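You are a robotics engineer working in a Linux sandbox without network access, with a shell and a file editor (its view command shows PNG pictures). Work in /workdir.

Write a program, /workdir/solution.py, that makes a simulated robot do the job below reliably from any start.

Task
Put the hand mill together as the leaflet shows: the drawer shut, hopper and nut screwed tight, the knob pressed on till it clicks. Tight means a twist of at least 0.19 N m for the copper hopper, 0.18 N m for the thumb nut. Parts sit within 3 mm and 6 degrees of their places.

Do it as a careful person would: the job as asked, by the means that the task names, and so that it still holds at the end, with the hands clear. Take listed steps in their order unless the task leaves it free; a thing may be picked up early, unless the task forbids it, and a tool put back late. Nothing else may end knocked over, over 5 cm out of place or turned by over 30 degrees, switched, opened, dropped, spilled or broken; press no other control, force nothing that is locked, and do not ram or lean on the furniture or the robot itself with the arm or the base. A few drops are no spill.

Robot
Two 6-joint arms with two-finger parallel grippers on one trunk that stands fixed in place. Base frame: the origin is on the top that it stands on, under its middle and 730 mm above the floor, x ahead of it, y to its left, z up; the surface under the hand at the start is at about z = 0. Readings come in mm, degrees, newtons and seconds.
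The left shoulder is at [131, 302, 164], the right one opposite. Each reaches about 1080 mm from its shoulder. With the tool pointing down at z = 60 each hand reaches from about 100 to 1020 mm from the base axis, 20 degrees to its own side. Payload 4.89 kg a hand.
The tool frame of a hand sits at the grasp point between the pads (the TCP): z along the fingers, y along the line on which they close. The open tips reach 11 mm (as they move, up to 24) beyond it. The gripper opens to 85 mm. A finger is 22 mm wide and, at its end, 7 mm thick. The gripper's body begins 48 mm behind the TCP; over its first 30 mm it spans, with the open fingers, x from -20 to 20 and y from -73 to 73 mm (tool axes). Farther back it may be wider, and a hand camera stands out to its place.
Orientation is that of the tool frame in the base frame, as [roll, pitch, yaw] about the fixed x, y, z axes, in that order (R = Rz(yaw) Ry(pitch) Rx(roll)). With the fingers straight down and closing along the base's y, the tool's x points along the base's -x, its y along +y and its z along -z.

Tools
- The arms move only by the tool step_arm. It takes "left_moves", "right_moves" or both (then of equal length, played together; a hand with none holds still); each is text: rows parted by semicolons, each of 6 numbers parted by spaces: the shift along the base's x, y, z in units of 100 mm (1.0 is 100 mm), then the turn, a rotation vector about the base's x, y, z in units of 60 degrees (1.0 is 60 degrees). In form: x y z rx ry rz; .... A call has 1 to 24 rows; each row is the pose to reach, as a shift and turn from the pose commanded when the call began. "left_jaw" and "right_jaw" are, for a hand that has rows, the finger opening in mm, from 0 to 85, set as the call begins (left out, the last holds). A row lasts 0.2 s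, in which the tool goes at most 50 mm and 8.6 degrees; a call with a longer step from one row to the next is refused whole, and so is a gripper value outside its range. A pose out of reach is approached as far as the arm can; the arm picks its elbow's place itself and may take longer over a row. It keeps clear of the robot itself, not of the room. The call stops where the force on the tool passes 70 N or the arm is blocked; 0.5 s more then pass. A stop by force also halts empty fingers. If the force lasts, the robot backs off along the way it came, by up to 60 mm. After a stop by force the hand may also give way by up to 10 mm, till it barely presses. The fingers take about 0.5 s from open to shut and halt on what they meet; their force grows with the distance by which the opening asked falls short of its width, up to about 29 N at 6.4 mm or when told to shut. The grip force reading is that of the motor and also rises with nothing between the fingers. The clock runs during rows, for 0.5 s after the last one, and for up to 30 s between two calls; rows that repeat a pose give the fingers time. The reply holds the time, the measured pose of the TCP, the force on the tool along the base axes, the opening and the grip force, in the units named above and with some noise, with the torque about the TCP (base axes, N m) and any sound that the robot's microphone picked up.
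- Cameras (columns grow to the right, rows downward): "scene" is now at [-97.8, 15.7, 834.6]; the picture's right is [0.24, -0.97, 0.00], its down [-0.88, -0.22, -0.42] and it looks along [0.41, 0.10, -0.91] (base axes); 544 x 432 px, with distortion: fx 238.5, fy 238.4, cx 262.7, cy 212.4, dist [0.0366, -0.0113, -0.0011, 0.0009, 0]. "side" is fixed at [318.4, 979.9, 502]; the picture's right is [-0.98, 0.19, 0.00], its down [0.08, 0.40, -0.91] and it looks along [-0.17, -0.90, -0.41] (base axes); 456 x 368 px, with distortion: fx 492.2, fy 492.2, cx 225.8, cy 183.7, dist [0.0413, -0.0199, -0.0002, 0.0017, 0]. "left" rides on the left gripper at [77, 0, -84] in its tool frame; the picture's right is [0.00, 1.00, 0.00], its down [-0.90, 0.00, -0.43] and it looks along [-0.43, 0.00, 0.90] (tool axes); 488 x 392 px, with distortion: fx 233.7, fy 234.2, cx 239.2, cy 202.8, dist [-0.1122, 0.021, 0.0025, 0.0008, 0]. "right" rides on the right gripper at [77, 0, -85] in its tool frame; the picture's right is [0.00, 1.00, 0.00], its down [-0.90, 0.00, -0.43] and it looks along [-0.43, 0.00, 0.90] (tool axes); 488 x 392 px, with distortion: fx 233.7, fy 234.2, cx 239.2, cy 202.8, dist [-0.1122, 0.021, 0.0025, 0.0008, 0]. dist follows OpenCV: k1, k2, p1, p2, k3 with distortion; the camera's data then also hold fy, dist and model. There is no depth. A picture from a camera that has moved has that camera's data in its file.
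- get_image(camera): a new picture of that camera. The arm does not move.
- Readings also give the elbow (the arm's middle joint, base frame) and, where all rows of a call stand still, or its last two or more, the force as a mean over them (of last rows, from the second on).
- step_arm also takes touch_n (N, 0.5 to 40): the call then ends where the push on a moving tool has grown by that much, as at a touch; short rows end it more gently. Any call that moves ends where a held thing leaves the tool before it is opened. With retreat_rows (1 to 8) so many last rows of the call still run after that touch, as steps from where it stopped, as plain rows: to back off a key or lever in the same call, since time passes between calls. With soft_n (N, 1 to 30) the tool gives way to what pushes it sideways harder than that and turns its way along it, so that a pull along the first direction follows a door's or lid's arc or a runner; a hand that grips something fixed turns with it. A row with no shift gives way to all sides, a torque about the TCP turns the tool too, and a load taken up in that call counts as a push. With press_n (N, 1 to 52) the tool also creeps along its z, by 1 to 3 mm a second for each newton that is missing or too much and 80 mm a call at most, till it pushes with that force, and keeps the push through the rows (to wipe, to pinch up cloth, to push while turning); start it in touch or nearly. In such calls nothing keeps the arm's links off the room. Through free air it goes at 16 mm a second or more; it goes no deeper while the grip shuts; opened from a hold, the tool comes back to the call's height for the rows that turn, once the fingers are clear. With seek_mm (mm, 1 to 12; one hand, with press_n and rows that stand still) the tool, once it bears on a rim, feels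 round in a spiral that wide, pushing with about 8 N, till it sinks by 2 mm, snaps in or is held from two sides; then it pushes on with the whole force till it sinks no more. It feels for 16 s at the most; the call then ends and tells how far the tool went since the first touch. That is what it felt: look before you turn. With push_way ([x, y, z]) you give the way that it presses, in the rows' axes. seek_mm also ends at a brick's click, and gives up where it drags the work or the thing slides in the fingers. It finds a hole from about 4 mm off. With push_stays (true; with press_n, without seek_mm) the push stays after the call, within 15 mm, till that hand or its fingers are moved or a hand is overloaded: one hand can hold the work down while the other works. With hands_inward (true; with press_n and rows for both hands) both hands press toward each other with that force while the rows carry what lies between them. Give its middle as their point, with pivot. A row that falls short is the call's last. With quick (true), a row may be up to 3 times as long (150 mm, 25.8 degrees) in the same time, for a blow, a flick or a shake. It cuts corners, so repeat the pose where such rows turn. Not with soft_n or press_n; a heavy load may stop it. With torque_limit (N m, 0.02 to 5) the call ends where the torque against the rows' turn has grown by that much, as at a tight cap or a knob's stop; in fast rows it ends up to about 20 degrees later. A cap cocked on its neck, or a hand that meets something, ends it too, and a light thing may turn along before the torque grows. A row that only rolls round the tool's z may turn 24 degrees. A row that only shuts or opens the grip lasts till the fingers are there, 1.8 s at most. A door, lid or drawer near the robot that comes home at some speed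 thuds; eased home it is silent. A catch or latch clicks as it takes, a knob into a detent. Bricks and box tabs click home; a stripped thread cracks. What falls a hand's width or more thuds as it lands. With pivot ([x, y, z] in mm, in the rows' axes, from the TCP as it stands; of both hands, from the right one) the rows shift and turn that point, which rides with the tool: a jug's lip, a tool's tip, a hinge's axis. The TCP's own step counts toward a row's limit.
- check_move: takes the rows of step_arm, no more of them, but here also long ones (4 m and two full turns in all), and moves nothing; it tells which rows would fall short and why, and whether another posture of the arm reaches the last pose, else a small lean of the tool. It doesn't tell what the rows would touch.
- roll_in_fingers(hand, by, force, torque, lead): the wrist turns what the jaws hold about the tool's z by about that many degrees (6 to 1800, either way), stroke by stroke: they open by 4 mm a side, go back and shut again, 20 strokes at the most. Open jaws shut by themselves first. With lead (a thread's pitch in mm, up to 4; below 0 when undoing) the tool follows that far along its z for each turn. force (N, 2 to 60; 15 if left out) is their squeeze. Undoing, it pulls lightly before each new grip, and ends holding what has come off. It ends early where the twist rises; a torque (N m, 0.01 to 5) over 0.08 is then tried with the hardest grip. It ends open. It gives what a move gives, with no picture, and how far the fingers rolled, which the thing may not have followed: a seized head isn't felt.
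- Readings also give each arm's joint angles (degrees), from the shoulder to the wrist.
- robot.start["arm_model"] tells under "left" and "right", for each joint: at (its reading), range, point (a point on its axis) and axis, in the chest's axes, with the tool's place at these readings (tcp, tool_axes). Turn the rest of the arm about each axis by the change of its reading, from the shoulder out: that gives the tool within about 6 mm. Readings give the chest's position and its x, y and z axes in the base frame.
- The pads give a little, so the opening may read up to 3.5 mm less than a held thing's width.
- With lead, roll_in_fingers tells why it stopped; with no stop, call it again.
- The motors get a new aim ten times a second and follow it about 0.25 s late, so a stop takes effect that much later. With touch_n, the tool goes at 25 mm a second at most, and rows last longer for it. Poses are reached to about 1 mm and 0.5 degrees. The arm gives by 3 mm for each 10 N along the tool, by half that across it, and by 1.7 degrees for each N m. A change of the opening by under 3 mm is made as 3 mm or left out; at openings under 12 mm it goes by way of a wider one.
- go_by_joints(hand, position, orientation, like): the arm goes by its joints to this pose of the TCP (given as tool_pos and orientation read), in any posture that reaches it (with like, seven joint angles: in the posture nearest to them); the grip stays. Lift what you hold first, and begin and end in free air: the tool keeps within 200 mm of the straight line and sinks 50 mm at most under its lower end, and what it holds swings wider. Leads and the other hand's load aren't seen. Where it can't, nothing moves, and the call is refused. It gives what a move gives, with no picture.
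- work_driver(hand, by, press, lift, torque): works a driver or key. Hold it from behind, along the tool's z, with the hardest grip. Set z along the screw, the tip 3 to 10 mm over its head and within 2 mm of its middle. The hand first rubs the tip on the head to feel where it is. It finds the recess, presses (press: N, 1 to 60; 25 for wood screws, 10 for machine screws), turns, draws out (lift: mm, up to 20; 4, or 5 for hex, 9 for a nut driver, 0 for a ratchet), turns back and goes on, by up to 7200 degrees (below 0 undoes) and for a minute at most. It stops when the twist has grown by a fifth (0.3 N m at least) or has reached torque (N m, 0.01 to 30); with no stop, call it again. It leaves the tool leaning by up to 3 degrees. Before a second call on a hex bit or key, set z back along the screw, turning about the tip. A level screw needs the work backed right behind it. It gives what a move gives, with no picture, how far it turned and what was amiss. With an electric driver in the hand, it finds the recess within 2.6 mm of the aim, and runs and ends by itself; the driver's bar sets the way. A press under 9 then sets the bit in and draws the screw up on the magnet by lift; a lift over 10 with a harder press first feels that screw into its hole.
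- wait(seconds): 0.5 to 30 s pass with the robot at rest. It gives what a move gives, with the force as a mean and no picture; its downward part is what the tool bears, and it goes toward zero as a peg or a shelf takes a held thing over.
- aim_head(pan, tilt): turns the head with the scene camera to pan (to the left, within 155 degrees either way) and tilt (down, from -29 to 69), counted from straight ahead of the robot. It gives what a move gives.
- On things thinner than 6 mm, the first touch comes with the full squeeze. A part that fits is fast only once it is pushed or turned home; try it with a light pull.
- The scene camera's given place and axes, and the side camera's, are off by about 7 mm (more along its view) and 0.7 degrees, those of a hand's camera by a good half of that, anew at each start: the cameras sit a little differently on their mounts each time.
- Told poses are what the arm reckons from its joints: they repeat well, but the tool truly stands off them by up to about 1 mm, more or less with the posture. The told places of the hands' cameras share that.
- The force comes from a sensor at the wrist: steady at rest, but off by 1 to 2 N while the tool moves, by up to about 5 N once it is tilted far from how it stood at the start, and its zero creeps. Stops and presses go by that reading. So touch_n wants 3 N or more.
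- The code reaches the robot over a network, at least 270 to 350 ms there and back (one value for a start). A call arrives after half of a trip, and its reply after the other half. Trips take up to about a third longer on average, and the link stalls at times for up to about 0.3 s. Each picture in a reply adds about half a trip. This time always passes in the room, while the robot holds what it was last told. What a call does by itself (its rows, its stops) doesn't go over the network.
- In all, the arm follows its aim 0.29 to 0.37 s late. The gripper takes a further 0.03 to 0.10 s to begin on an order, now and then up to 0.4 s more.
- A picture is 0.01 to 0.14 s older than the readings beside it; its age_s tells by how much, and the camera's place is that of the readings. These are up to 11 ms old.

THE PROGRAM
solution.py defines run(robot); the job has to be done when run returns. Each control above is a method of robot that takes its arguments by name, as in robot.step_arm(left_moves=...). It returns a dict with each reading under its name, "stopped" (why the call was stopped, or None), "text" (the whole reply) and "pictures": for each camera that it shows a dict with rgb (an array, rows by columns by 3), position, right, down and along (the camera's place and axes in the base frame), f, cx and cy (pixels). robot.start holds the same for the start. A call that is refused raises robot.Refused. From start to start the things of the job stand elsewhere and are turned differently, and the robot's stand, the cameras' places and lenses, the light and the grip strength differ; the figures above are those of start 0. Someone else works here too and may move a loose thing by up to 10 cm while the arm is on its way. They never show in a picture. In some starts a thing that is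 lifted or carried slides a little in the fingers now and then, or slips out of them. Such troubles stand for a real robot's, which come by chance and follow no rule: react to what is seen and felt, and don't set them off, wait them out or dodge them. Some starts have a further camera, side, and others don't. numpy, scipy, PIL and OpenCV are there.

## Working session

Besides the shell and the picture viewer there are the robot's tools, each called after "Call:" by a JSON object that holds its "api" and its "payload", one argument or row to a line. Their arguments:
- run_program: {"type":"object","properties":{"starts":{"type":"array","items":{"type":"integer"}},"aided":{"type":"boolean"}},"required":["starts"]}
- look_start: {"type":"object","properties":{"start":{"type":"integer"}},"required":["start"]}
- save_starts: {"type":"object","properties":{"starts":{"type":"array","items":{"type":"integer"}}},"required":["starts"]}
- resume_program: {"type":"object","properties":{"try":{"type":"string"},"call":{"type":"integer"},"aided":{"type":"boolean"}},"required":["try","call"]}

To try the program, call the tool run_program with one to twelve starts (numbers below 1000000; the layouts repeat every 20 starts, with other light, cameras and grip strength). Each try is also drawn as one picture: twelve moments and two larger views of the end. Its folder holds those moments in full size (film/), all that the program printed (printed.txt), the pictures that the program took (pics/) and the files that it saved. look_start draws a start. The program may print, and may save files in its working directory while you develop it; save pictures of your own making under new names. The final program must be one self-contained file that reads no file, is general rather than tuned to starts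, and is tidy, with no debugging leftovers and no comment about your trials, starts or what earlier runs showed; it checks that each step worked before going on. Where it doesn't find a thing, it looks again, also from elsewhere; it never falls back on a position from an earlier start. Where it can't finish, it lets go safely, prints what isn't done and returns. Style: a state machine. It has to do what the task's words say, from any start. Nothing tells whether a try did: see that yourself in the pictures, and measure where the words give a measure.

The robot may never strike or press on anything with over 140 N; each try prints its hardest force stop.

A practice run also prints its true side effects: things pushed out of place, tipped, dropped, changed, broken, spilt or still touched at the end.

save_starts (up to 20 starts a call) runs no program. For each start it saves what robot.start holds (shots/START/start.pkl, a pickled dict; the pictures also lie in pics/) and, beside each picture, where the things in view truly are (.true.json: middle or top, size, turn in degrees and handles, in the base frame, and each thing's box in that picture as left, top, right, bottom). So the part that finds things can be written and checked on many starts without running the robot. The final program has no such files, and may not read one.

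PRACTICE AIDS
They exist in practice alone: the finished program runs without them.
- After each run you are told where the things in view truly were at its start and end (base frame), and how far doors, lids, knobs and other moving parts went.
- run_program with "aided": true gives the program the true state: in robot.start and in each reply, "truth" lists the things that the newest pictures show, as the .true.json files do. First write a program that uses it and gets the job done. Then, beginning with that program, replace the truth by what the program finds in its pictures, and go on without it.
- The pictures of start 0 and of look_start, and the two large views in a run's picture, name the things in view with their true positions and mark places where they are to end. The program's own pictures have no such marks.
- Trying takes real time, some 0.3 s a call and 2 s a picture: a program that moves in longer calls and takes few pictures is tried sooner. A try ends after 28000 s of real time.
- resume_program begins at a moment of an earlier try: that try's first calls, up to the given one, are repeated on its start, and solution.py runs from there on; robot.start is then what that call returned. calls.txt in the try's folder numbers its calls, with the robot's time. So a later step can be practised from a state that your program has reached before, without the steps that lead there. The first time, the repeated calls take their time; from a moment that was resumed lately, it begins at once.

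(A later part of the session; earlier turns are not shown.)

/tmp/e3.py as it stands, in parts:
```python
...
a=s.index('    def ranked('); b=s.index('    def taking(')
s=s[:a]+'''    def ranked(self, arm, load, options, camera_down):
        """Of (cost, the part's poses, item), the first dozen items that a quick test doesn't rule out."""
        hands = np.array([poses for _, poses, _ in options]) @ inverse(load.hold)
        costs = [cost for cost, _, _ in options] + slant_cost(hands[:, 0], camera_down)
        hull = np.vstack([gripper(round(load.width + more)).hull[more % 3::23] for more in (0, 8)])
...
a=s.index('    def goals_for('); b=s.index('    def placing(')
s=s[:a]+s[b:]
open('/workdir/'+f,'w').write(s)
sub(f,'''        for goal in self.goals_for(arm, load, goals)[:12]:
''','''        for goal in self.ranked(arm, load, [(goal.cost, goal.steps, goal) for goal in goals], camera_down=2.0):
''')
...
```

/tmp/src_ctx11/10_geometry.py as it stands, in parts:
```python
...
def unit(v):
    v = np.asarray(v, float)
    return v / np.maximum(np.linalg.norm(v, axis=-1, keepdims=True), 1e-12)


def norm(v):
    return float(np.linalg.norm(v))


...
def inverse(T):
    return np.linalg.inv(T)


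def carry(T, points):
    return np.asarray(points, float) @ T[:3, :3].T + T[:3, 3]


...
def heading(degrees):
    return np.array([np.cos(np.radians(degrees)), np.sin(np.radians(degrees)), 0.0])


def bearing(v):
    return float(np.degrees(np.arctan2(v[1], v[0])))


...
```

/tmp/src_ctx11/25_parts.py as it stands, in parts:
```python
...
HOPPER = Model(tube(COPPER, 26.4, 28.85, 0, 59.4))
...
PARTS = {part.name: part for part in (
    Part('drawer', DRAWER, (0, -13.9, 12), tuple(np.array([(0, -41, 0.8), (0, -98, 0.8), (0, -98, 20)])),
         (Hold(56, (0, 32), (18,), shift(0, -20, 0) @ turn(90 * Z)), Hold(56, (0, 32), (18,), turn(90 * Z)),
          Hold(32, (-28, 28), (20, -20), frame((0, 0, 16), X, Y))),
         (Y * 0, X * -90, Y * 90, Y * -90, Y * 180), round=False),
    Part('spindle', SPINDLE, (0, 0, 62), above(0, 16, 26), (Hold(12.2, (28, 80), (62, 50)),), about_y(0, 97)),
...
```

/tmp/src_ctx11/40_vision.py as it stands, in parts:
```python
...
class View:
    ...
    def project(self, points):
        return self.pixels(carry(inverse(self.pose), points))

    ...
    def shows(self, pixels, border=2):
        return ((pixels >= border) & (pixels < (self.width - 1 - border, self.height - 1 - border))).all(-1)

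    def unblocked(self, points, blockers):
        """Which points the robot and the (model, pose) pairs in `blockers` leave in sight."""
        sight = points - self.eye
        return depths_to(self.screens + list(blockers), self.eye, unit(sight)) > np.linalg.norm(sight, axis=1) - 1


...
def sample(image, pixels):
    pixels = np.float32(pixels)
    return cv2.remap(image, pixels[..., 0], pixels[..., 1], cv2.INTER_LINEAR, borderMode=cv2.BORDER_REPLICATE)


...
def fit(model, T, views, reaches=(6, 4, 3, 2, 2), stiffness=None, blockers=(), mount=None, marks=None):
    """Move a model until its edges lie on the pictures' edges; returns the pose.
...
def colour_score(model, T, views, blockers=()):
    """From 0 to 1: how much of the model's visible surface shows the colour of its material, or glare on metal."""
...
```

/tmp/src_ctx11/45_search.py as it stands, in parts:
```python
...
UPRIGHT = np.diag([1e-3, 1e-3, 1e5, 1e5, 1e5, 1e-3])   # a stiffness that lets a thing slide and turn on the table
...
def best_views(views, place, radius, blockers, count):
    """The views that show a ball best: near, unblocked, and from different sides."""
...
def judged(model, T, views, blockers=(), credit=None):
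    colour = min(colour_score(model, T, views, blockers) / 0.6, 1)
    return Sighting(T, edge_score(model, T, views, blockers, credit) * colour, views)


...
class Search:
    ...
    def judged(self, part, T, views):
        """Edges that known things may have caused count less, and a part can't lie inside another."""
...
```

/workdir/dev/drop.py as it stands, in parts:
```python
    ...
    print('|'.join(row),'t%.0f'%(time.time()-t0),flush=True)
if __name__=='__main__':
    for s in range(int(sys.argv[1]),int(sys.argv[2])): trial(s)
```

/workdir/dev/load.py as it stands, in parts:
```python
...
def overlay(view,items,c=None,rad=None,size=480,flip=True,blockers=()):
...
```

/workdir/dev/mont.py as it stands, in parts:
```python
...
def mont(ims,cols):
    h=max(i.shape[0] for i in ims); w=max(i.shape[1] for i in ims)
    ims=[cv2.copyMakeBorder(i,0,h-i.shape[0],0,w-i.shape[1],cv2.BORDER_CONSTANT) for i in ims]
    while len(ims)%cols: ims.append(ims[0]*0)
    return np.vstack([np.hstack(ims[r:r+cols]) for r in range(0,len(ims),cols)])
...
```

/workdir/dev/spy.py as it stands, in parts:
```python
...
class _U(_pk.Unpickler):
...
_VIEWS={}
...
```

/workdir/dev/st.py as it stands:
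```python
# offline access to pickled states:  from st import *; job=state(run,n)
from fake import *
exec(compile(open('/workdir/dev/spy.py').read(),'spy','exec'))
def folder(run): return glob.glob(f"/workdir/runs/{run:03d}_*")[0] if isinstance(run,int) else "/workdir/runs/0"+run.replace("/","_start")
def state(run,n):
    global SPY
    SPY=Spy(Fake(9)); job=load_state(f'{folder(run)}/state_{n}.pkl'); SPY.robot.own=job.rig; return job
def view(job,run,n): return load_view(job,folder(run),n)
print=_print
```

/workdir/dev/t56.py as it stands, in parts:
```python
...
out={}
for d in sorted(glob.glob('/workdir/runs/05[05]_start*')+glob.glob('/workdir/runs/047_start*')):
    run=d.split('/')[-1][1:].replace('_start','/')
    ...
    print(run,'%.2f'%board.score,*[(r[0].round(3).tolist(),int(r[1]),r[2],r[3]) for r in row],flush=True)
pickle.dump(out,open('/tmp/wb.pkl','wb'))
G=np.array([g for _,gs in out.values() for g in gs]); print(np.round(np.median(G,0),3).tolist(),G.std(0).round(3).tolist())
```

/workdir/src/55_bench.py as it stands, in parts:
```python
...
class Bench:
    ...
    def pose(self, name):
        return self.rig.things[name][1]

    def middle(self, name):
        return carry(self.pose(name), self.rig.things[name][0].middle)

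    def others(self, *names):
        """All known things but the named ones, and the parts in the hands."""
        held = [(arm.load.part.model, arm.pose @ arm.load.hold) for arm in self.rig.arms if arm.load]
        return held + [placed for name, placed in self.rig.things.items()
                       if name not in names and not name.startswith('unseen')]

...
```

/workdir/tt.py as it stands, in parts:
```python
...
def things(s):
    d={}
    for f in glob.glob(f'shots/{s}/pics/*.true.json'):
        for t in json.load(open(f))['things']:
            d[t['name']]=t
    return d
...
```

```bash
cd /workdir/dev; export OMP_NUM_THREADS=1 OPENBLAS_NUM_THREADS=1; grep -n "collar" ../runs/053_start6/log.txt | grep -E "note|load" | head -20; grep -n "collar" ../runs/053_start9/log.txt | grep -E "note|load" | head; grep -l "note ring" ../runs/05*/log.txt | head -3
```

```text
14:    #44 note collar [365.9, -252.1, 16.9] err [-0.1, -0.1, -0.1] tilt 0/0 sc 
161:    #298 note collar [366.4, -251.4, 16.9] err [0.4, 0.6, -0.1] tilt 0/0 sc 0.60 0.59
162:    #305 note collar [366.2, -251.4, 16.9] err [0.2, 0.6, -0.1] tilt 0/0 sc 0.42 0.65 0.66
174:    #323 note collar [503.2, -175.1, 4.9] err [-28.8, 15.9, -65.1] tilt 0/50 (old 8) sc 0.62 0.62
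175:    #330 note collar [503.3, -175.2, 4.9] err [-28.7, 15.8, -65.1] tilt 0/50 (old 15) sc 0.64 0.64 0.63
179:    #337 note collar [503.5, -175.3, 4.9] err [-28.5, 15.7, -65.1] tilt 0/50 (old 22) sc 0.66 0.67 0.67
185:    #344 note collar [503.4, -175.0, 4.9] err [-28.6, 16.0, -65.1] tilt 0/50 (old 29) sc 0.68 0.67 0.67
193:    #358 note collar [503.7, -116.0, 4.9] err [-0.3, 0.0, -0.1] tilt 0/180 (old 7) sc 0.67 0.67
194:    #365 note collar [504.0, -115.7, 4.9] err [0.0, 0.3, -0.1] tilt 0/180 (old 14) sc 0.73 0.73 0.74
202:    #380 load collar moved [0.2, 0.2] err [0.2, 0.5, -0.6] tilt 0/180 sc 0.10 0.07 0.76
205:    #381 note collar [390.7, -208.4, 37.3]
14:    #44 note collar [187.1, -238.9, 16.9] err [0.1, 0.1, -0.1] tilt 0/0 sc 
97:    #178 note collar [445.2, 344.0, 10.9] err [0.2, -0.0, -0.1] tilt 23/23 sc 0.65
98:    #185 note collar [445.2, 344.4, 11.2] err [0.2, 0.4, 0.2] tilt 22/23 sc 0.68 0.69 0.67
102:    #192 note collar [445.2, 344.2, 11.4] err [0.2, 0.2, 0.4] tilt 24/23 sc 0.72 0.72 0.72
108:    #199 note collar [445.3, 344.3, 10.9] err [0.3, 0.3, -0.1] tilt 23/23 sc 0.70 0.71 0.70
115:    #214 note collar [446.7, 338.1, 4.9] err [-0.3, 0.1, -0.1] tilt 0/0 sc 0.63 0.62
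116:    #221 note collar [447.1, 338.0, 4.9] err [0.1, -0.0, -0.1] tilt 0/0 sc 0.47 0.67 0.64
124:    #236 load collar moved [0.2, 0.3] err [0.4, -0.2, 0.2] tilt 1/0 sc 0.09 0.09 0.78
128:    #238 note collar [319.1, 290.7, 16.9]
../runs/050_start53/log.txt
../runs/050_start54/log.txt
../runs/050_start57/log.txt
```

```bash
cd /workdir/dev; export OMP_NUM_THREADS=1 OPENBLAS_NUM_THREADS=1; cat > t57.py <<'E'
from st import *
import re
def crops(run,n0,n1,c,rad,k=4):
    f=folder(run); ss=sorted(int(re.findall(r'\d+',os.path.basename(x))[0]) for x in glob.glob(f+'/state_[0-9]*.pkl'))
    job=state(run,ss[1]); out=[]
    ns=sorted(n for n in (int(re.findall(r'\d+',os.path.basename(x))[0]) for x in glob.glob(f+'/view_*.pkl')) if n0<=n<=n1)
    for n in ns:
        v=view(job,run,n)
        if v.shows(v.project(np.array(c,float))): out.append(overlay(v,[],np.array(c,float),rad,300))
    return out[:k]
import os
ims=crops('53/6',352,372,(504,-116,5),22)+crops('53/9',208,228,(447,338,5),22)
cv2.imwrite('/tmp/a.png',mont(ims,4))
E
python3 t57.py
```

```text
(no output)
```

View /tmp/a.png

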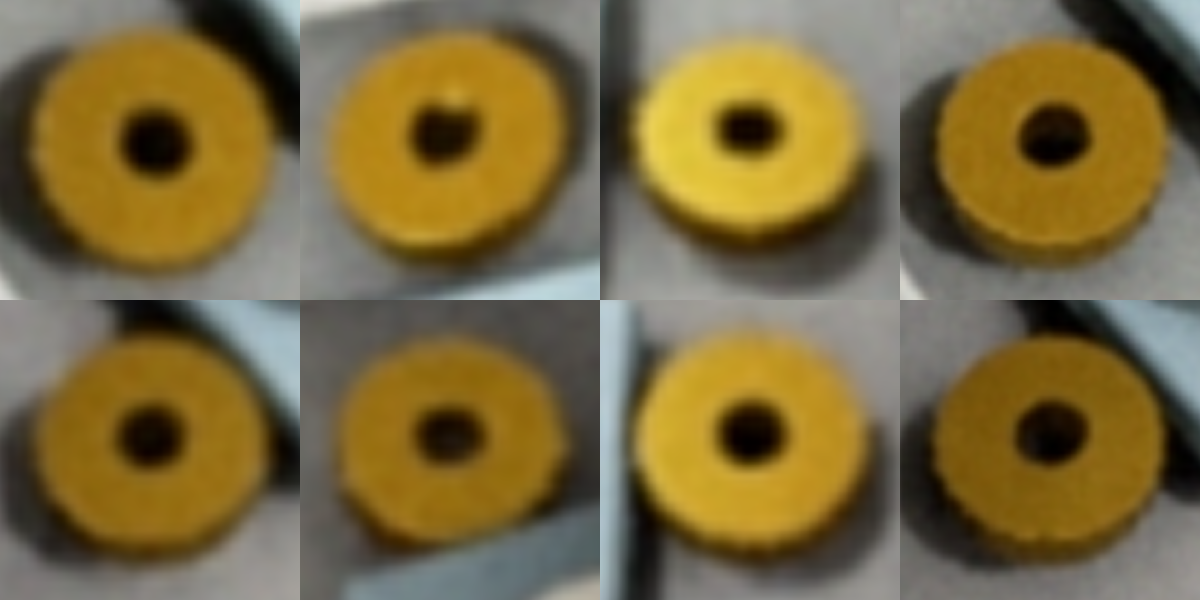

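```bash
cd /workdir/dev; export OMP_NUM_THREADS=1 OPENBLAS_NUM_THREADS=1; grep -E "(note|refit|load) (ring|hopper)" ../runs/050_start60/log.txt | head -20; grep -E "(note|refit|load) (ring|hopper)" ../runs/050_start62/log.txt | head -20
```

```text
    #43 note hopper [400.4, 292.1, 41.7] err [0.4, 0.1, -0.3] tilt 0/0 sc 
    #43 note ring [258.1, 421.0, 22.2] err [0.1, -1.0, 1.2] tilt 27/27 sc 
    #139 note ring [258.3, 421.8, 21.0] err [0.3, -0.2, -0.0] tilt 27/27 sc 0.81 0.80 0.80
    #142 refit ring True err [0.4, -0.2, -0.0] tilt 27/27 sc 0.85
    #157 note ring [283.1, 393.0, 23.7] err [0.1, 0.0, -0.3] tilt 0/0 sc 0.68 0.68
    #159 refit ring True err [0.0, 0.0, -0.3] tilt 0/0 sc 0.83
    #172 load ring moved [0.2, 0.0] err [-0.3, -0.5, -0.2] tilt 0/0 sc 0.89 0.89 0.88
    #183 note ring [311.6, 102.4, 92.0] seated off 0.5
    #186 note ring [311.5, 102.0, 96.5] seated off 4.8 err [-0.5, 0.0, 4.5] tilt 0/0 sc 0.83 0.74 0.82
    #192 note ring [311.6, 102.1, 92.4] seated off 0.7 err [-0.4, 0.1, 0.4] tilt 0/0 sc 0.82 0.60 0.82
    #192 note ring [311.6, 102.1, 91.7] seated off 0.0
    #194 refit hopper True err [-0.2, 0.1, -0.3] tilt 0/0 sc 0.81
    #206 load hopper moved [0.3, 0.4] err [0.3, -0.5, 0.4] tilt 0/0 sc 0.58 0.34 0.36
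    #217 note hopper [311.5, 102.2, 116.9] seated off 7.2
    #220 note hopper [311.3, 102.7, 116.9] seated off 7.2 err [-0.7, 0.7, 0.9] tilt 0/0 sc 0.65 0.65 0.66
    #222 note hopper [311.2, 102.6, 116.9] seated off 7.2 err [-0.8, 0.6, 0.9] tilt 0/0 sc 0.64 0.63 0.63
    #229 note hopper [311.4, 102.7, 111.0] seated off 1.3
    #232 note hopper [310.9, 102.9, 111.0] seated off 1.3 err [-0.1, -0.1, 1.0] tilt 0/0 sc 0.62 0.61 0.62
    #232 note hopper [311.0, 103.0, 109.7] seated off 0.0
    #687 note hopper [311.5, 103.1, 109.8] seated off 0.1 err [0.5, 0.1, -0.2] tilt 0/0 sc 0.44 0.40 0.44
    #44 note hopper [425.9, 86.1, 41.7] err [-0.1, 0.1, -0.3] tilt 0/0 sc 
    #44 note ring [442.7, 185.2, 23.7] err [-0.3, 0.2, -0.3] tilt 0/0 sc 
    #156 refit ring True err [-0.1, 0.1, -0.3] tilt 0/0 sc 0.88
    #169 load ring moved [3.1, 0.7] err [-0.0, 0.1, -0.2] tilt 1/0 sc 0.92 0.92 0.92
    #177 note ring [370.4, -50.3, 91.8] seated off 0.2
    #180 note ring [370.5, -50.4, 91.8] seated off 0.1 err [-0.5, -0.4, -0.2] tilt 0/0 sc 0.83 0.78 0.83
    #180 note ring [370.5, -50.5, 91.7] seated off 0.0
    #182 refit hopper True err [0.1, 0.1, -0.3] tilt 0/0 sc 0.80
    #195 load hopper moved [0.2, 0.2] err [-0.1, -0.2, -0.2] tilt 0/0 sc 0.66 0.66 0.44
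    #206 note hopper [370.0, -50.9, 116.4] seated off 6.7
    #209 note hopper [370.0, -50.5, 116.4] seated off 6.7 err [0.0, 0.5, 0.4] tilt 0/0 sc 0.65 0.65 0.65
    #212 note hopper [369.9, -51.0, 116.4] seated off 6.7 err [-0.1, -0.0, 0.4] tilt 0/0 sc 0.66 0.67 0.67
    #219 note hopper [370.0, -51.1, 110.4] seated off 0.7
    #222 note hopper [369.7, -51.0, 110.4] seated off 0.7 err [-0.3, 0.0, 0.4] tilt 0/0 sc 0.66 0.67 0.66
    #222 note hopper [369.7, -51.0, 109.7] seated off 0.0
    #575 note hopper [370.4, -50.8, 109.8] seated off 0.1 err [0.4, 0.2, -0.2] tilt 0/0 sc 0.48 0.48 0.48
```

```bash
cd /workdir/dev; export OMP_NUM_THREADS=1 OPENBLAS_NUM_THREADS=1; python3 - <<'E'
src=open('t57.py').read().split("ims=")[0]
exec(src)
ims=crops('50/60',130,143,(258,422,21),36,4)+crops('50/60',150,160,(283,393,23),36,2)+crops('50/60',172,172,(311.5,102,206),36,1)+crops('50/62',156,156,(442.7,185,23),36,1)
ims+=crops('50/60',194,194,(400,292,42),48,1)+crops('50/60',206,206,(311.5,102,212),48,1)+crops('50/62',182,182,(426,86,42),48,1)+crops('50/62',195,195,(370,-50,212),48,1)
cv2.imwrite('/tmp/a.png',mont(ims,4))
E
```

```text
(no output)
```

View /tmp/a.png

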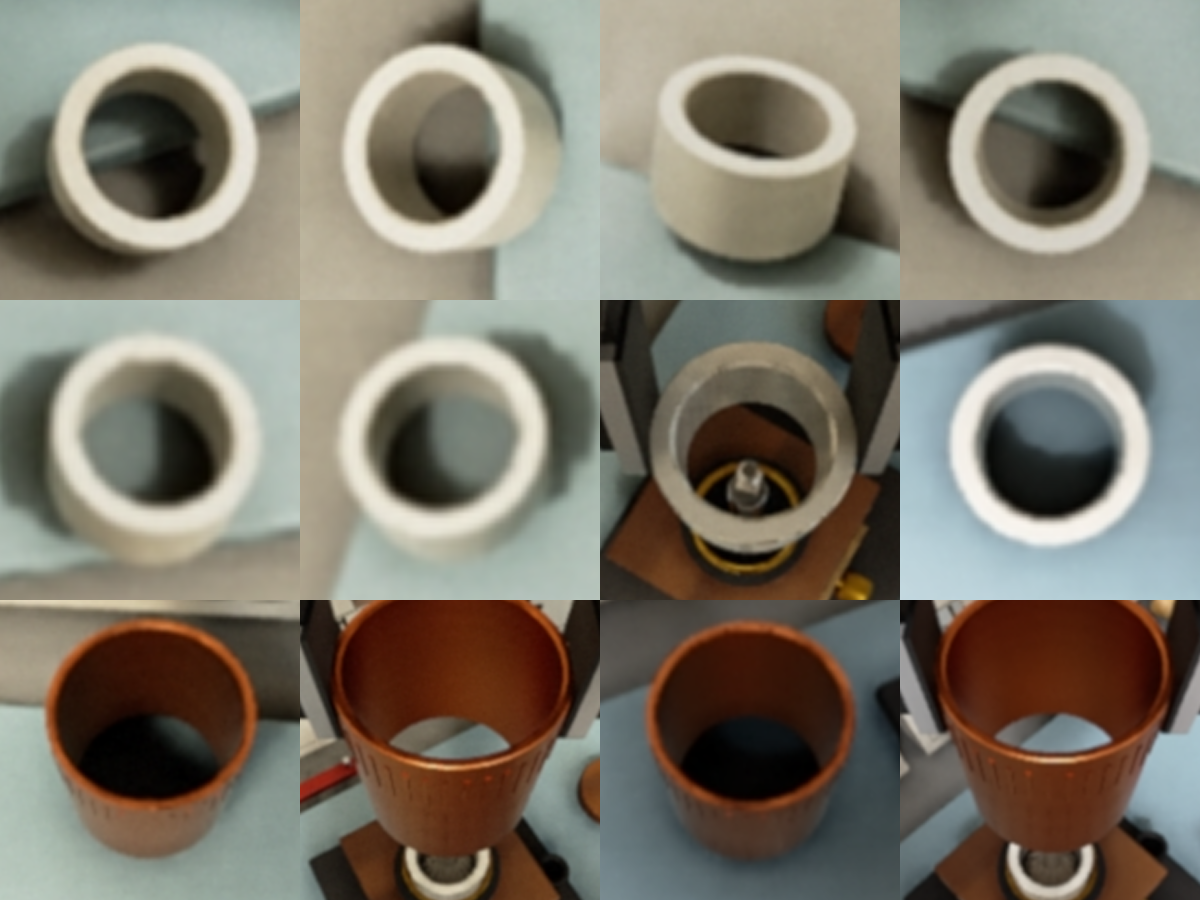

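```bash
cd /workdir/dev; export OMP_NUM_THREADS=1 OPENBLAS_NUM_THREADS=1; cat > t58.py <<'E'
from st import *
import re,os
def nums(f,k): return sorted(int(re.findall(r'\d+',os.path.basename(x))[0]) for x in glob.glob(f+f'/{k}_[0-9]*.pkl'))
def unroll(v,T):
    e=carry(inverse(T),v.eye); a=bearing(e)+np.arange(-70,70,.25); z=np.arange(60,0,-.25)
    P=np.array([heading(b)*28.85 for b in a])[None]+Z*z[:,None,None]
    return sample(v.rgb,v.project(carry(T,P)))
ims=[]
for run,n,c in (('50/60',206,(311.5,102,212)),('50/62',195,(370,-50,212))):
    f=folder(run); job=state(run,nums(f,'state')[1]); load,hand,gap,t=_U(open(f'{f}/load_{n}.pkl','rb')).load()
    v=view(job,run,n); im=unroll(v,hand@load.hold); ims.append(np.uint8(np.clip(im[...,::-1]*1.6,0,255)))
    g=im[40:80,:,0].mean(0); g=g-ndimage.gaussian_filter1d(g,20); a=np.radians(np.arange(-70,70,.25))
    print([(k,round(float(abs(g@np.exp(1j*k*a))/len(a)),2)) for k in range(20,80,2)])
cv2.imwrite('/tmp/a.png',mont(ims,2))
E
python3 t58.py
```

```text
Traceback (most recent call last):
  File "/workdir/dev/t58.py", line 10, in <module>
    f=folder(run); job=state(run,nums(f,'state')[1]); load,hand,gap,t=_U(open(f'{f}/load_{n}.pkl','rb')).load()
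                                                                      ^^
NameError: name '_U' is not defined
```

View /tmp/a.png

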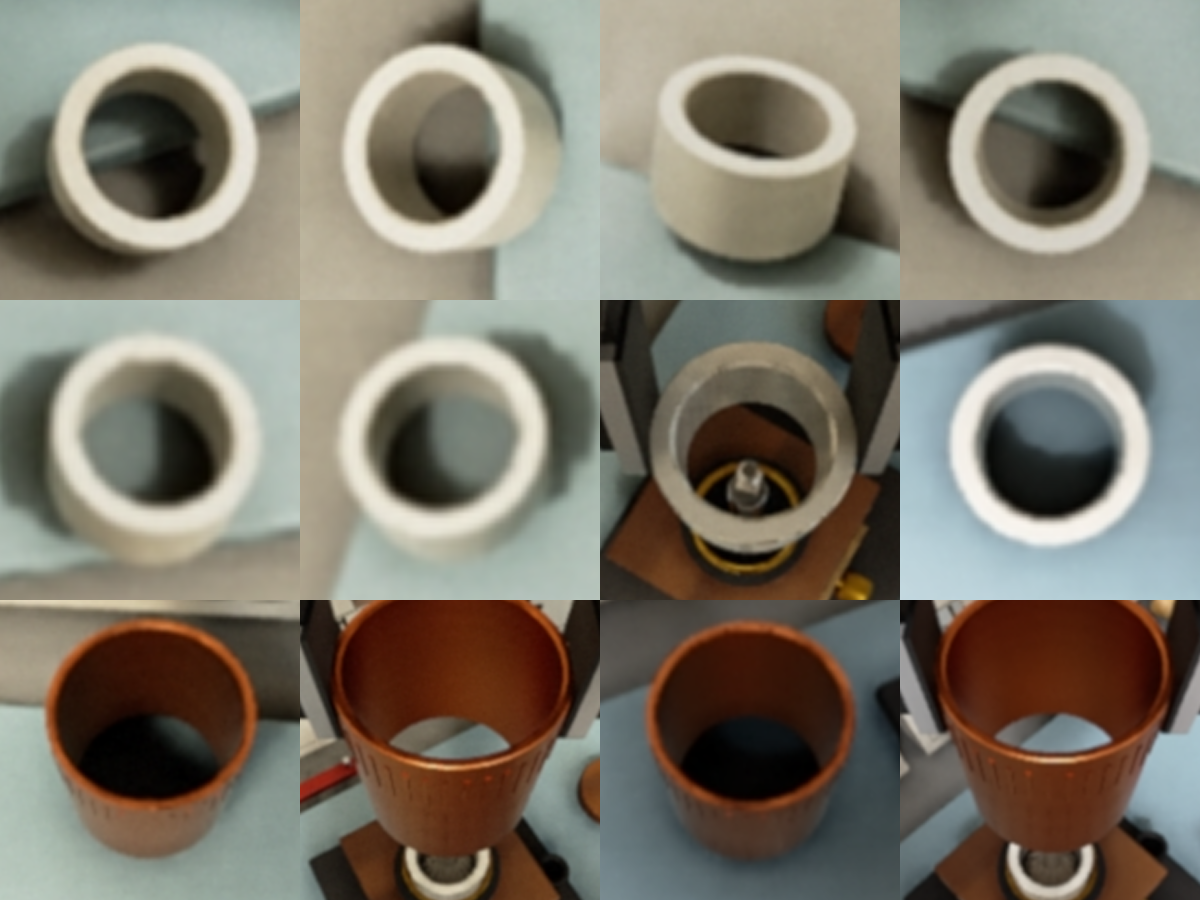

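```bash
cd /workdir/dev; export OMP_NUM_THREADS=1 OPENBLAS_NUM_THREADS=1; sed -i 's/^import re,os/import re,os,st; _U=st._U/' t58.py; python3 t58.py
```

```text
[(20, 0.33), (22, 0.14), (24, 0.53), (26, 0.57), (28, 0.47), (30, 0.93), (32, 0.56), (34, 1.31), (36, 1.4), (38, 0.73), (40, 1.25), (42, 0.32), (44, 0.54), (46, 0.25), (48, 0.17), (50, 0.12), (52, 0.21), (54, 0.05), (56, 0.03), (58, 0.08), (60, 0.12), (62, 0.07), (64, 0.04), (66, 0.08), (68, 0.16), (70, 0.2), (72, 0.23), (74, 0.51), (76, 0.46), (78, 0.21)]
[(20, 0.07), (22, 0.16), (24, 0.32), (26, 0.19), (28, 0.55), (30, 0.37), (32, 0.62), (34, 0.74), (36, 1.33), (38, 0.21), (40, 1.05), (42, 0.47), (44, 0.61), (46, 0.25), (48, 0.16), (50, 0.05), (52, 0.1), (54, 0.04), (56, 0.02), (58, 0.07), (60, 0.02), (62, 0.02), (64, 0.04), (66, 0.02), (68, 0.06), (70, 0.17), (72, 0.03), (74, 0.32), (76, 0.38), (78, 0.21)]
```

View /tmp/a.png

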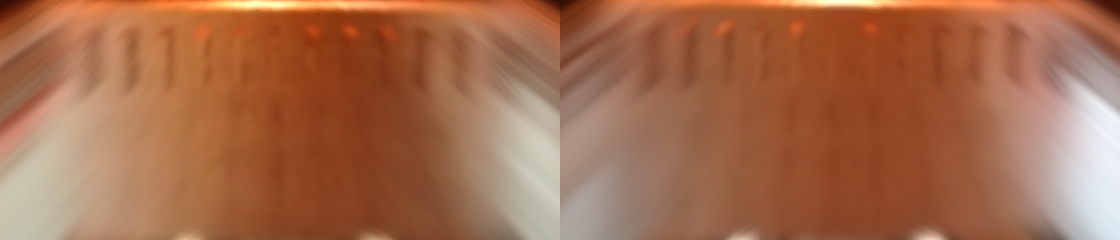

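```bash
cd /workdir/dev; export OMP_NUM_THREADS=1 OPENBLAS_NUM_THREADS=1; cat > t59.py <<'E'
from st import *
import re,os,st
def nums(f,k): return sorted(int(re.findall(r'\d+',os.path.basename(x))[0]) for x in glob.glob(f+f'/{k}_[0-9]*.pkl'))
def ripples(model,T,view,blockers,K=38):
    angles=np.arange(0,360,2.); out=np.array([heading(a) for a in angles]); res=[]
    for level in (46,13):
        points=carry(T,out*model.high[0]+Z*(level+np.arange(-6,7,1.5))[:,None,None]); mid=points[4]
        pixels=view.project(points); facing=(unit(view.eye-mid)*(out@T[:3,:3].T)).sum(1)
        seen=(facing>0.25)&view.shows(pixels).all(0)&view.unblocked(mid,blockers)
        light=np.log(sample(view.rgb,pixels)[...,0]+20).mean(0)
        fine=(light-ndimage.gaussian_filter1d(light,2,mode='wrap'))*np.exp(1j*K*np.radians(angles))
        res.append((abs(ndimage.gaussian_filter1d(fine,4,mode='wrap')),ndimage.minimum_filter1d(seen,9,mode='wrap')))
    both=res[0][1]&res[1][1]
    return [r[0][both] for r in res]
if __name__=='__main__':
  for d in sorted(glob.glob('/workdir/runs/050_start*')+glob.glob('/workdir/runs/047_start*')):
    run=d.split('/')[-1][1:].replace('_start','/'); ss=nums(d,'state'); job=state(run,ss[1])
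    if 'hopper' not in job.rig.things: continue
    T=job.bench.pose('hopper'); c=job.bench.middle('hopper'); log=open(d+'/log.txt').read()
    m=re.search(r'#(\d+) refit hopper',log); last=int(m.group(1)) if m else 100; row=[]; A=[];B=[]
    for n in nums(d,'view'):
        if 8<n<=last:
            v=view(job,run,n)
            if norm(v.eye-c)<260:
                T1=fit(HOPPER,T,[v],(5,3,2),UPRIGHT); bl=job.bench.others('hopper')
                if judged(HOPPER,T1,[v],bl).score<.4: continue
                a,b=ripples(HOPPER,T1,v,bl)
                if len(a)>5: row.append('%d:%d:%.1f/%.1f'%(norm(v.eye-c),len(a),np.median(a)*1000,np.median(b)*1000)); A+=list(a);B+=list(b)
    print(run,'%.2f'%np.mean(np.array(A)>np.array(B)) if A else '-',*row[-7:],flush=True); st._VIEWS.clear()
E
python3 t59.py
```

```text
47/13 1.00 162:31:13.4/0.4
47/14 0.99 228:8:13.1/1.0 251:54:8.4/0.9 252:54:5.2/2.0 200:6:44.1/0.3 253:34:8.1/1.2
47/16 0.99 254:24:11.3/0.9 233:10:12.1/1.6 232:37:9.0/0.4 248:54:4.9/0.7 216:23:23.4/0.5
47/17 1.00 141:15:3.7/0.5
47/18 0.91 247:39:3.1/0.6 233:47:5.1/1.8
47/31 0.75 217:36:7.4/2.2
47/33 1.00 230:14:12.5/2.6
47/34 0.90 165:26:6.6/1.8 219:36:8.1/1.4 204:22:18.8/1.7 253:42:6.8/1.3 192:8:3.3/1.4
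47/36 1.00 245:14:16.0/0.6 228:15:11.5/0.4 208:48:13.6/0.4 210:49:13.7/0.6 196:42:12.6/0.7 188:37:12.4/0.8
47/37 0.97 142:10:8.6/0.2 165:33:10.9/1.2 247:25:5.2/2.5
47/38 1.00 248:36:4.0/1.0 237:19:5.1/2.6
47/39 0.98 175:26:10.3/3.2 242:16:6.7/0.8 199:19:3.1/2.2 181:35:13.9/1.6
50/53 -
50/54 0.97 223:8:17.5/0.8 208:48:10.5/0.9 194:40:9.2/0.8 254:56:8.7/1.8 188:37:14.7/1.5 233:58:13.5/0.8
50/57 1.00 140:10:6.7/0.6 258:22:12.1/1.0
50/60 0.98 234:46:7.9/1.1
50/61 0.98 230:43:5.9/1.2
50/62 1.00 233:19:5.6/0.5 212:6:4.5/0.1 205:31:6.0/1.2
50/66 0.95 230:19:1.4/0.5 206:43:10.2/1.1 259:42:3.5/2.5 205:43:13.2/1.1 226:45:7.1/1.6
50/67 1.00 211:25:3.8/1.2
50/68 0.31 258:13:1.4/1.9
50/72 1.00 246:6:23.8/0.3 257:25:2.6/0.4
50/75 0.80 232:29:8.6/3.1 237:11:5.1/1.5
50/85 0.99 218:50:9.9/0.5 246:31:3.6/0.5 222:51:7.8/1.6 252:23:5.4/2.1 205:48:12.5/0.6 192:55:12.1/0.4 241:14:5.1/2.5
```

```bash
cd /workdir/dev; export OMP_NUM_THREADS=1 OPENBLAS_NUM_THREADS=1; cp -r ../src /tmp/src_v1; mkdir -p src_v1; for f in ../src/*.py; do cp $f src_v1/$(basename $f).txt; done; cat > t60.py <<'E'
# does white balance by the board make the parts' colours steadier?
from st import *
import re,os,st
def nums(f,k): return sorted(int(re.findall(r'\d+',os.path.basename(x))[0]) for x in glob.glob(f+f'/{k}_[0-9]*.pkl'))
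W=pickle.load(open('/tmp/wb.pkl','rb')); REF=np.array((0.934,1.032,1.037))
def balanced(rgb,gains):
    table=np.stack([np.interp(np.arange(256),(0,210,255),(0,210*g,255)) for g in gains],-1)
    return cv2.LUT(rgb,np.uint8(table.round())[None])
res={}
for d in sorted(glob.glob('/workdir/runs/050_start*')+glob.glob('/workdir/runs/047_start*')):
    run=d.split('/')[-1][1:].replace('_start','/'); ss=nums(d,'state'); job=state(run,ss[1])
    if run not in W: continue
    vs=[view(job,run,n) for n in nums(d,'view') if 8<n<=ss[1]]
    for k,side in enumerate(('left','right')):
        mine=[v for v in vs if v.arm==side]; g=REF/W[run][1][k]; bal=[]
        for v in mine:
            w=copy.copy(v); w.raw=balanced(v.raw,g); bal.append(w)
        for name,(model,T) in job.rig.things.items():
            if name in PARTS or name=='stand':
                bl=job.bench.others(name); ch=best_views(mine,carry(T,model.middle),model.radius,bl,2)
                if ch and norm(ch[0].eye-carry(T,model.middle))<400:
                    res.setdefault(name,[]).append((g[0],colour_score(model,T,ch,bl),colour_score(model,T,[bal[mine.index(v)] for v in ch],bl)))
    st._VIEWS.clear()
for n,r in res.items():
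    r=np.array(r); print('%-8s n%d raw min %.2f p10 %.2f med %.2f | wb min %.2f p10 %.2f med %.2f'%(n,len(r),*np.percentile(r[:,1],(0,10,50)),*np.percentile(r[:,2],(0,10,50))))
E
time python3 t60.py
```

```text
stand    n48 raw min 0.56 p10 0.64 med 0.78 | wb min 0.63 p10 0.71 med 0.79
drawer   n48 raw min 0.43 p10 0.54 med 0.62 | wb min 0.54 p10 0.57 med 0.63
crank    n48 raw min 0.57 p10 0.64 med 0.73 | wb min 0.62 p10 0.67 med 0.74
hopper   n48 raw min 0.40 p10 0.45 med 0.52 | wb min 0.44 p10 0.47 med 0.54
lid      n48 raw min 0.54 p10 0.69 med 0.80 | wb min 0.55 p10 0.74 med 0.80
ring     n38 raw min 0.52 p10 0.71 med 0.87 | wb min 0.65 p10 0.75 med 0.89
collar   n35 raw min 0.48 p10 0.54 med 0.63 | wb min 0.35 p10 0.56 med 0.67
spindle  n34 raw min 0.67 p10 0.73 med 0.89 | wb min 0.78 p10 0.81 med 0.90
brush    n28 raw min 0.65 p10 0.66 med 0.74 | wb min 0.64 p10 0.67 med 0.75
knob     n42 raw min 0.46 p10 0.55 med 0.75 | wb min 0.35 p10 0.54 med 0.77
nut      n38 raw min 0.28 p10 0.47 med 0.59 | wb min 0.36 p10 0.55 med 0.61
real	0m11.404s
user	0m11.061s
sys	0m0.194s
```

```bash
cd /workdir/dev; export OMP_NUM_THREADS=1 OPENBLAS_NUM_THREADS=1; cat >> t60.py <<'E'
for n,r in res.items():
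    r=np.array(r); bad=r[r[:,2]<r[:,1]-0.06]; good=r[r[:,2]>r[:,1]+0.06]; print(n,len(good),'better;',len(bad),'worse',bad.round(2).tolist())
E
python3 t60.py | tail -11; sed -i 's/(0,210,255),(0,210\*g,255)/(0,254,255),(0,min(254*g,1e9),255*g)/; s/np.uint8(table.round())/np.uint8(table.round().clip(0,255))/' t60.py; python3 t60.py
```

```text
stand 3 better; 0 worse []
drawer 4 better; 1 worse [[0.98, 0.69, 0.62]]
crank 2 better; 0 worse []
hopper 3 better; 1 worse [[0.98, 0.5, 0.44]]
lid 3 better; 1 worse [[0.98, 0.85, 0.76]]
ring 7 better; 1 worse [[0.98, 0.87, 0.77]]
collar 6 better; 1 worse [[0.98, 0.56, 0.35]]
spindle 10 better; 2 worse [[0.97, 0.89, 0.81], [0.98, 0.9, 0.81]]
brush 4 better; 3 worse [[0.97, 0.77, 0.67], [0.98, 0.8, 0.69], [0.93, 0.83, 0.77]]
knob 12 better; 7 worse [[0.97, 0.64, 0.53], [0.98, 0.46, 0.35], [0.98, 0.58, 0.51], [0.97, 0.78, 0.7], [0.97, 0.78, 0.71], [0.93, 0.8, 0.63], [0.96, 0.83, 0.75]]
nut 7 better; 1 worse [[0.98, 0.51, 0.36]]
stand    n48 raw min 0.56 p10 0.64 med 0.78 | wb min 0.63 p10 0.71 med 0.79
drawer   n48 raw min 0.43 p10 0.54 med 0.62 | wb min 0.52 p10 0.57 med 0.63
crank    n48 raw min 0.57 p10 0.64 med 0.73 | wb min 0.62 p10 0.67 med 0.74
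hopper   n48 raw min 0.40 p10 0.45 med 0.52 | wb min 0.44 p10 0.47 med 0.54
lid      n48 raw min 0.54 p10 0.69 med 0.80 | wb min 0.55 p10 0.74 med 0.80
ring     n38 raw min 0.52 p10 0.71 med 0.87 | wb min 0.65 p10 0.74 med 0.89
collar   n35 raw min 0.48 p10 0.54 med 0.63 | wb min 0.35 p10 0.56 med 0.67
spindle  n34 raw min 0.67 p10 0.73 med 0.89 | wb min 0.78 p10 0.81 med 0.90
brush    n28 raw min 0.65 p10 0.66 med 0.74 | wb min 0.64 p10 0.67 med 0.75
knob     n42 raw min 0.46 p10 0.55 med 0.75 | wb min 0.33 p10 0.53 med 0.77
nut      n38 raw min 0.28 p10 0.47 med 0.59 | wb min 0.36 p10 0.55 med 0.61
stand 3 better; 0 worse []
drawer 4 better; 1 worse [[0.98, 0.69, 0.62]]
crank 3 better; 0 worse []
hopper 3 better; 1 worse [[0.98, 0.5, 0.44]]
lid 3 better; 1 worse [[0.98, 0.85, 0.76]]
ring 7 better; 1 worse [[0.98, 0.87, 0.77]]
collar 6 better; 1 worse [[0.98, 0.56, 0.35]]
spindle 10 better; 2 worse [[0.97, 0.89, 0.81], [0.98, 0.9, 0.8]]
brush 4 better; 3 worse [[0.97, 0.77, 0.66], [0.98, 0.8, 0.68], [0.93, 0.83, 0.77]]
knob 12 better; 8 worse [[0.97, 0.64, 0.51], [0.98, 0.46, 0.33], [0.98, 0.58, 0.48], [0.97, 0.78, 0.68], [0.97, 0.78, 0.7], [0.93, 0.8, 0.58], [0.96, 0.83, 0.73], [0.92, 0.72, 0.55]]
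nut 6 better; 1 worse [[0.98, 0.51, 0.36]]
```

```bash
cd /workdir/dev; export OMP_NUM_THREADS=1 OPENBLAS_NUM_THREADS=1; python3 - <<'E'
import pickle,numpy as np
W=pickle.load(open('/tmp/wb.pkl','rb')); REF=np.array((0.934,1.032,1.037))
for r,(T,gs) in W.items(): print(r,*[(REF/g).round(2).tolist() for g in gs],end=' | ')
E
sed -i 's/res.setdefault(name,\[\]).append((g\[0\]/res.setdefault(name,[]).append((int(run[3:])+k\/10/' t60.py; python3 t60.py | tail -11
```

```text
47/13 [1.04, 1.0, 0.97] [1.02, 1.01, 0.98] | 47/14 [0.95, 1.01, 1.04] [1.01, 1.0, 1.0] | 47/16 [1.05, 1.0, 0.96] [1.01, 0.99, 1.0] | 47/17 [0.97, 1.01, 1.02] [0.98, 1.02, 1.01] | 47/18 [1.0, 1.01, 1.0] [0.98, 1.01, 1.01] | 47/31 [1.05, 0.99, 0.97] [1.03, 1.0, 0.98] | 47/33 [1.03, 1.0, 0.98] [0.99, 1.0, 1.02] | 47/34 [1.01, 1.0, 1.0] [0.98, 1.0, 1.02] | 47/36 [1.0, 1.01, 0.99] [1.06, 0.99, 0.96] | 47/37 [0.97, 0.99, 1.05] [1.06, 0.99, 0.96] | 47/38 [0.97, 0.99, 1.04] [0.99, 0.99, 1.03] | 47/39 [1.1, 0.99, 0.94] [0.97, 1.0, 1.03] | 50/53 [1.03, 0.99, 0.99] [1.02, 0.99, 1.0] | 50/54 [0.98, 1.0, 1.01] [1.0, 1.0, 1.0] | 50/57 [0.97, 1.0, 1.03] [0.93, 1.01, 1.06] | 50/60 [0.99, 0.98, 1.03] [0.95, 0.99, 1.07] | 50/61 [1.04, 1.0, 0.97] [1.06, 0.99, 0.96] | 50/62 [1.04, 1.0, 0.96] [1.03, 1.0, 0.98] | 50/66 [1.03, 1.01, 0.97] [1.0, 1.0, 0.98] | 50/67 [1.03, 0.99, 0.99] [0.98, 1.0, 1.02] | 50/68 [1.0, 0.99, 1.01] [0.96, 1.0, 1.04] | 50/72 [1.0, 0.98, 1.02] [0.99, 0.99, 1.01] | 50/75 [1.03, 1.0, 0.98] [1.03, 1.0, 0.97] | 50/85 [0.99, 1.0, 1.01] [0.92, 1.02, 1.07] | 55/100 [0.98, 1.0, 1.03] [0.95, 1.0, 1.04] | 55/101 [1.0, 1.01, 1.0] [0.98, 1.01, 1.01] | 55/102 [1.04, 1.01, 0.96] [1.01, 1.02, 0.97] | 55/103 [1.03, 0.98, 1.0] [0.98, 0.99, 1.03] | 55/104 [1.04, 1.0, 0.97] [1.0, 1.01, 0.99] | 55/106 [1.02, 1.0, 0.98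] [0.98, 1.01, 1.01] | 55/107 [0.94, 0.99, 1.07] [0.98, 1.01, 1.01] | 55/108 [0.91, 1.02, 1.08] [0.99, 1.01, 1.0] | 55/113 [1.02, 1.01, 0.97] [1.01, 1.02, 0.98] | 55/114 [1.02, 1.0, 0.99] [1.0, 1.01, 0.99] | 55/116 [1.03, 0.99, 0.99] [1.0, 0.99, 1.01] | 55/118 [0.92, 1.02, 1.07] [0.99, 1.01, 1.01] | stand 3 better; 0 worse []
drawer 4 better; 1 worse [[17.1, 0.69, 0.62]]
crank 3 better; 0 worse []
hopper 3 better; 1 worse [[18.1, 0.5, 0.44]]
lid 3 better; 1 worse [[17.1, 0.85, 0.76]]
ring 7 better; 1 worse [[17.1, 0.87, 0.77]]
collar 6 better; 1 worse [[17.1, 0.56, 0.35]]
spindle 10 better; 2 worse [[17.0, 0.89, 0.81], [17.1, 0.9, 0.8]]
brush 4 better; 3 worse [[17.0, 0.77, 0.66], [17.1, 0.8, 0.68], [57.1, 0.83, 0.77]]
knob 12 better; 8 worse [[17.0, 0.64, 0.51], [17.1, 0.46, 0.33], [18.1, 0.58, 0.48], [39.1, 0.78, 0.68], [57.0, 0.78, 0.7], [57.1, 0.8, 0.58], [68.1, 0.83, 0.73], [85.1, 0.72, 0.55]]
nut 6 better; 1 worse [[17.1, 0.51, 0.36]]
```

```bash
cd /workdir/dev; export OMP_NUM_THREADS=1 OPENBLAS_NUM_THREADS=1; sed -i 's|g=REF/W\[run\]\[1\]\[k\];|c=W[run][1][k]; g=1+np.array((-1,0,1))*((c[0]-c[2])/(c[0]+c[2])+0.052)*F;|; s|^res={}|res={}; F=float(sys.argv[1])|' t60.py; python3 t60.py 1; sed -i 's/(0,254,255),(0,min(254\*g,1e9),255\*g)/(0,210,255),(0,210*g,255)/' t60.py; python3 t60.py 1 | tail -11
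```

```text
stand    n48 raw min 0.56 p10 0.64 med 0.78 | wb min 0.63 p10 0.71 med 0.78
drawer   n48 raw min 0.43 p10 0.54 med 0.62 | wb min 0.49 p10 0.57 med 0.64
crank    n48 raw min 0.57 p10 0.64 med 0.73 | wb min 0.61 p10 0.67 med 0.74
hopper   n48 raw min 0.40 p10 0.45 med 0.52 | wb min 0.40 p10 0.47 med 0.54
lid      n48 raw min 0.54 p10 0.69 med 0.80 | wb min 0.57 p10 0.72 med 0.80
ring     n38 raw min 0.52 p10 0.71 med 0.87 | wb min 0.58 p10 0.79 med 0.86
collar   n35 raw min 0.48 p10 0.54 med 0.63 | wb min 0.49 p10 0.58 med 0.67
spindle  n34 raw min 0.67 p10 0.73 med 0.89 | wb min 0.67 p10 0.76 med 0.90
brush    n28 raw min 0.65 p10 0.66 med 0.74 | wb min 0.64 p10 0.67 med 0.75
knob     n42 raw min 0.46 p10 0.55 med 0.75 | wb min 0.41 p10 0.56 med 0.73
nut      n38 raw min 0.28 p10 0.47 med 0.59 | wb min 0.44 p10 0.54 med 0.60
stand 4 better; 0 worse []
drawer 5 better; 1 worse [[60.1, 0.56, 0.49]]
crank 3 better; 1 worse [[37.1, 0.79, 0.73]]
hopper 0 better; 0 worse []
lid 1 better; 0 worse []
ring 3 better; 0 worse []
collar 7 better; 1 worse [[17.1, 0.56, 0.49]]
spindle 2 better; 0 worse []
brush 2 better; 0 worse []
knob 10 better; 10 worse [[17.0, 0.64, 0.56], [34.1, 0.69, 0.63], [37.0, 0.8, 0.7], [38.0, 0.72, 0.62], [39.1, 0.78, 0.7], [57.0, 0.78, 0.69], [57.1, 0.8, 0.65], [60.1, 0.88, 0.79], [68.1, 0.83, 0.73], [85.1, 0.72, 0.6]]
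nut 6 better; 1 worse [[34.1, 0.6, 0.54]]
stand 4 better; 0 worse []
drawer 5 better; 0 worse []
crank 3 better; 1 worse [[37.1, 0.79, 0.73]]
hopper 0 better; 0 worse []
lid 1 better; 0 worse []
ring 3 better; 0 worse []
collar 7 better; 1 worse [[17.1, 0.56, 0.49]]
spindle 2 better; 0 worse []
brush 2 better; 0 worse []
knob 10 better; 7 worse [[17.0, 0.64, 0.58], [37.0, 0.8, 0.71], [38.0, 0.72, 0.63], [39.1, 0.78, 0.71], [57.0, 0.78, 0.71], [57.1, 0.8, 0.7], [68.1, 0.83, 0.75]]
nut 7 better; 0 worse []
```

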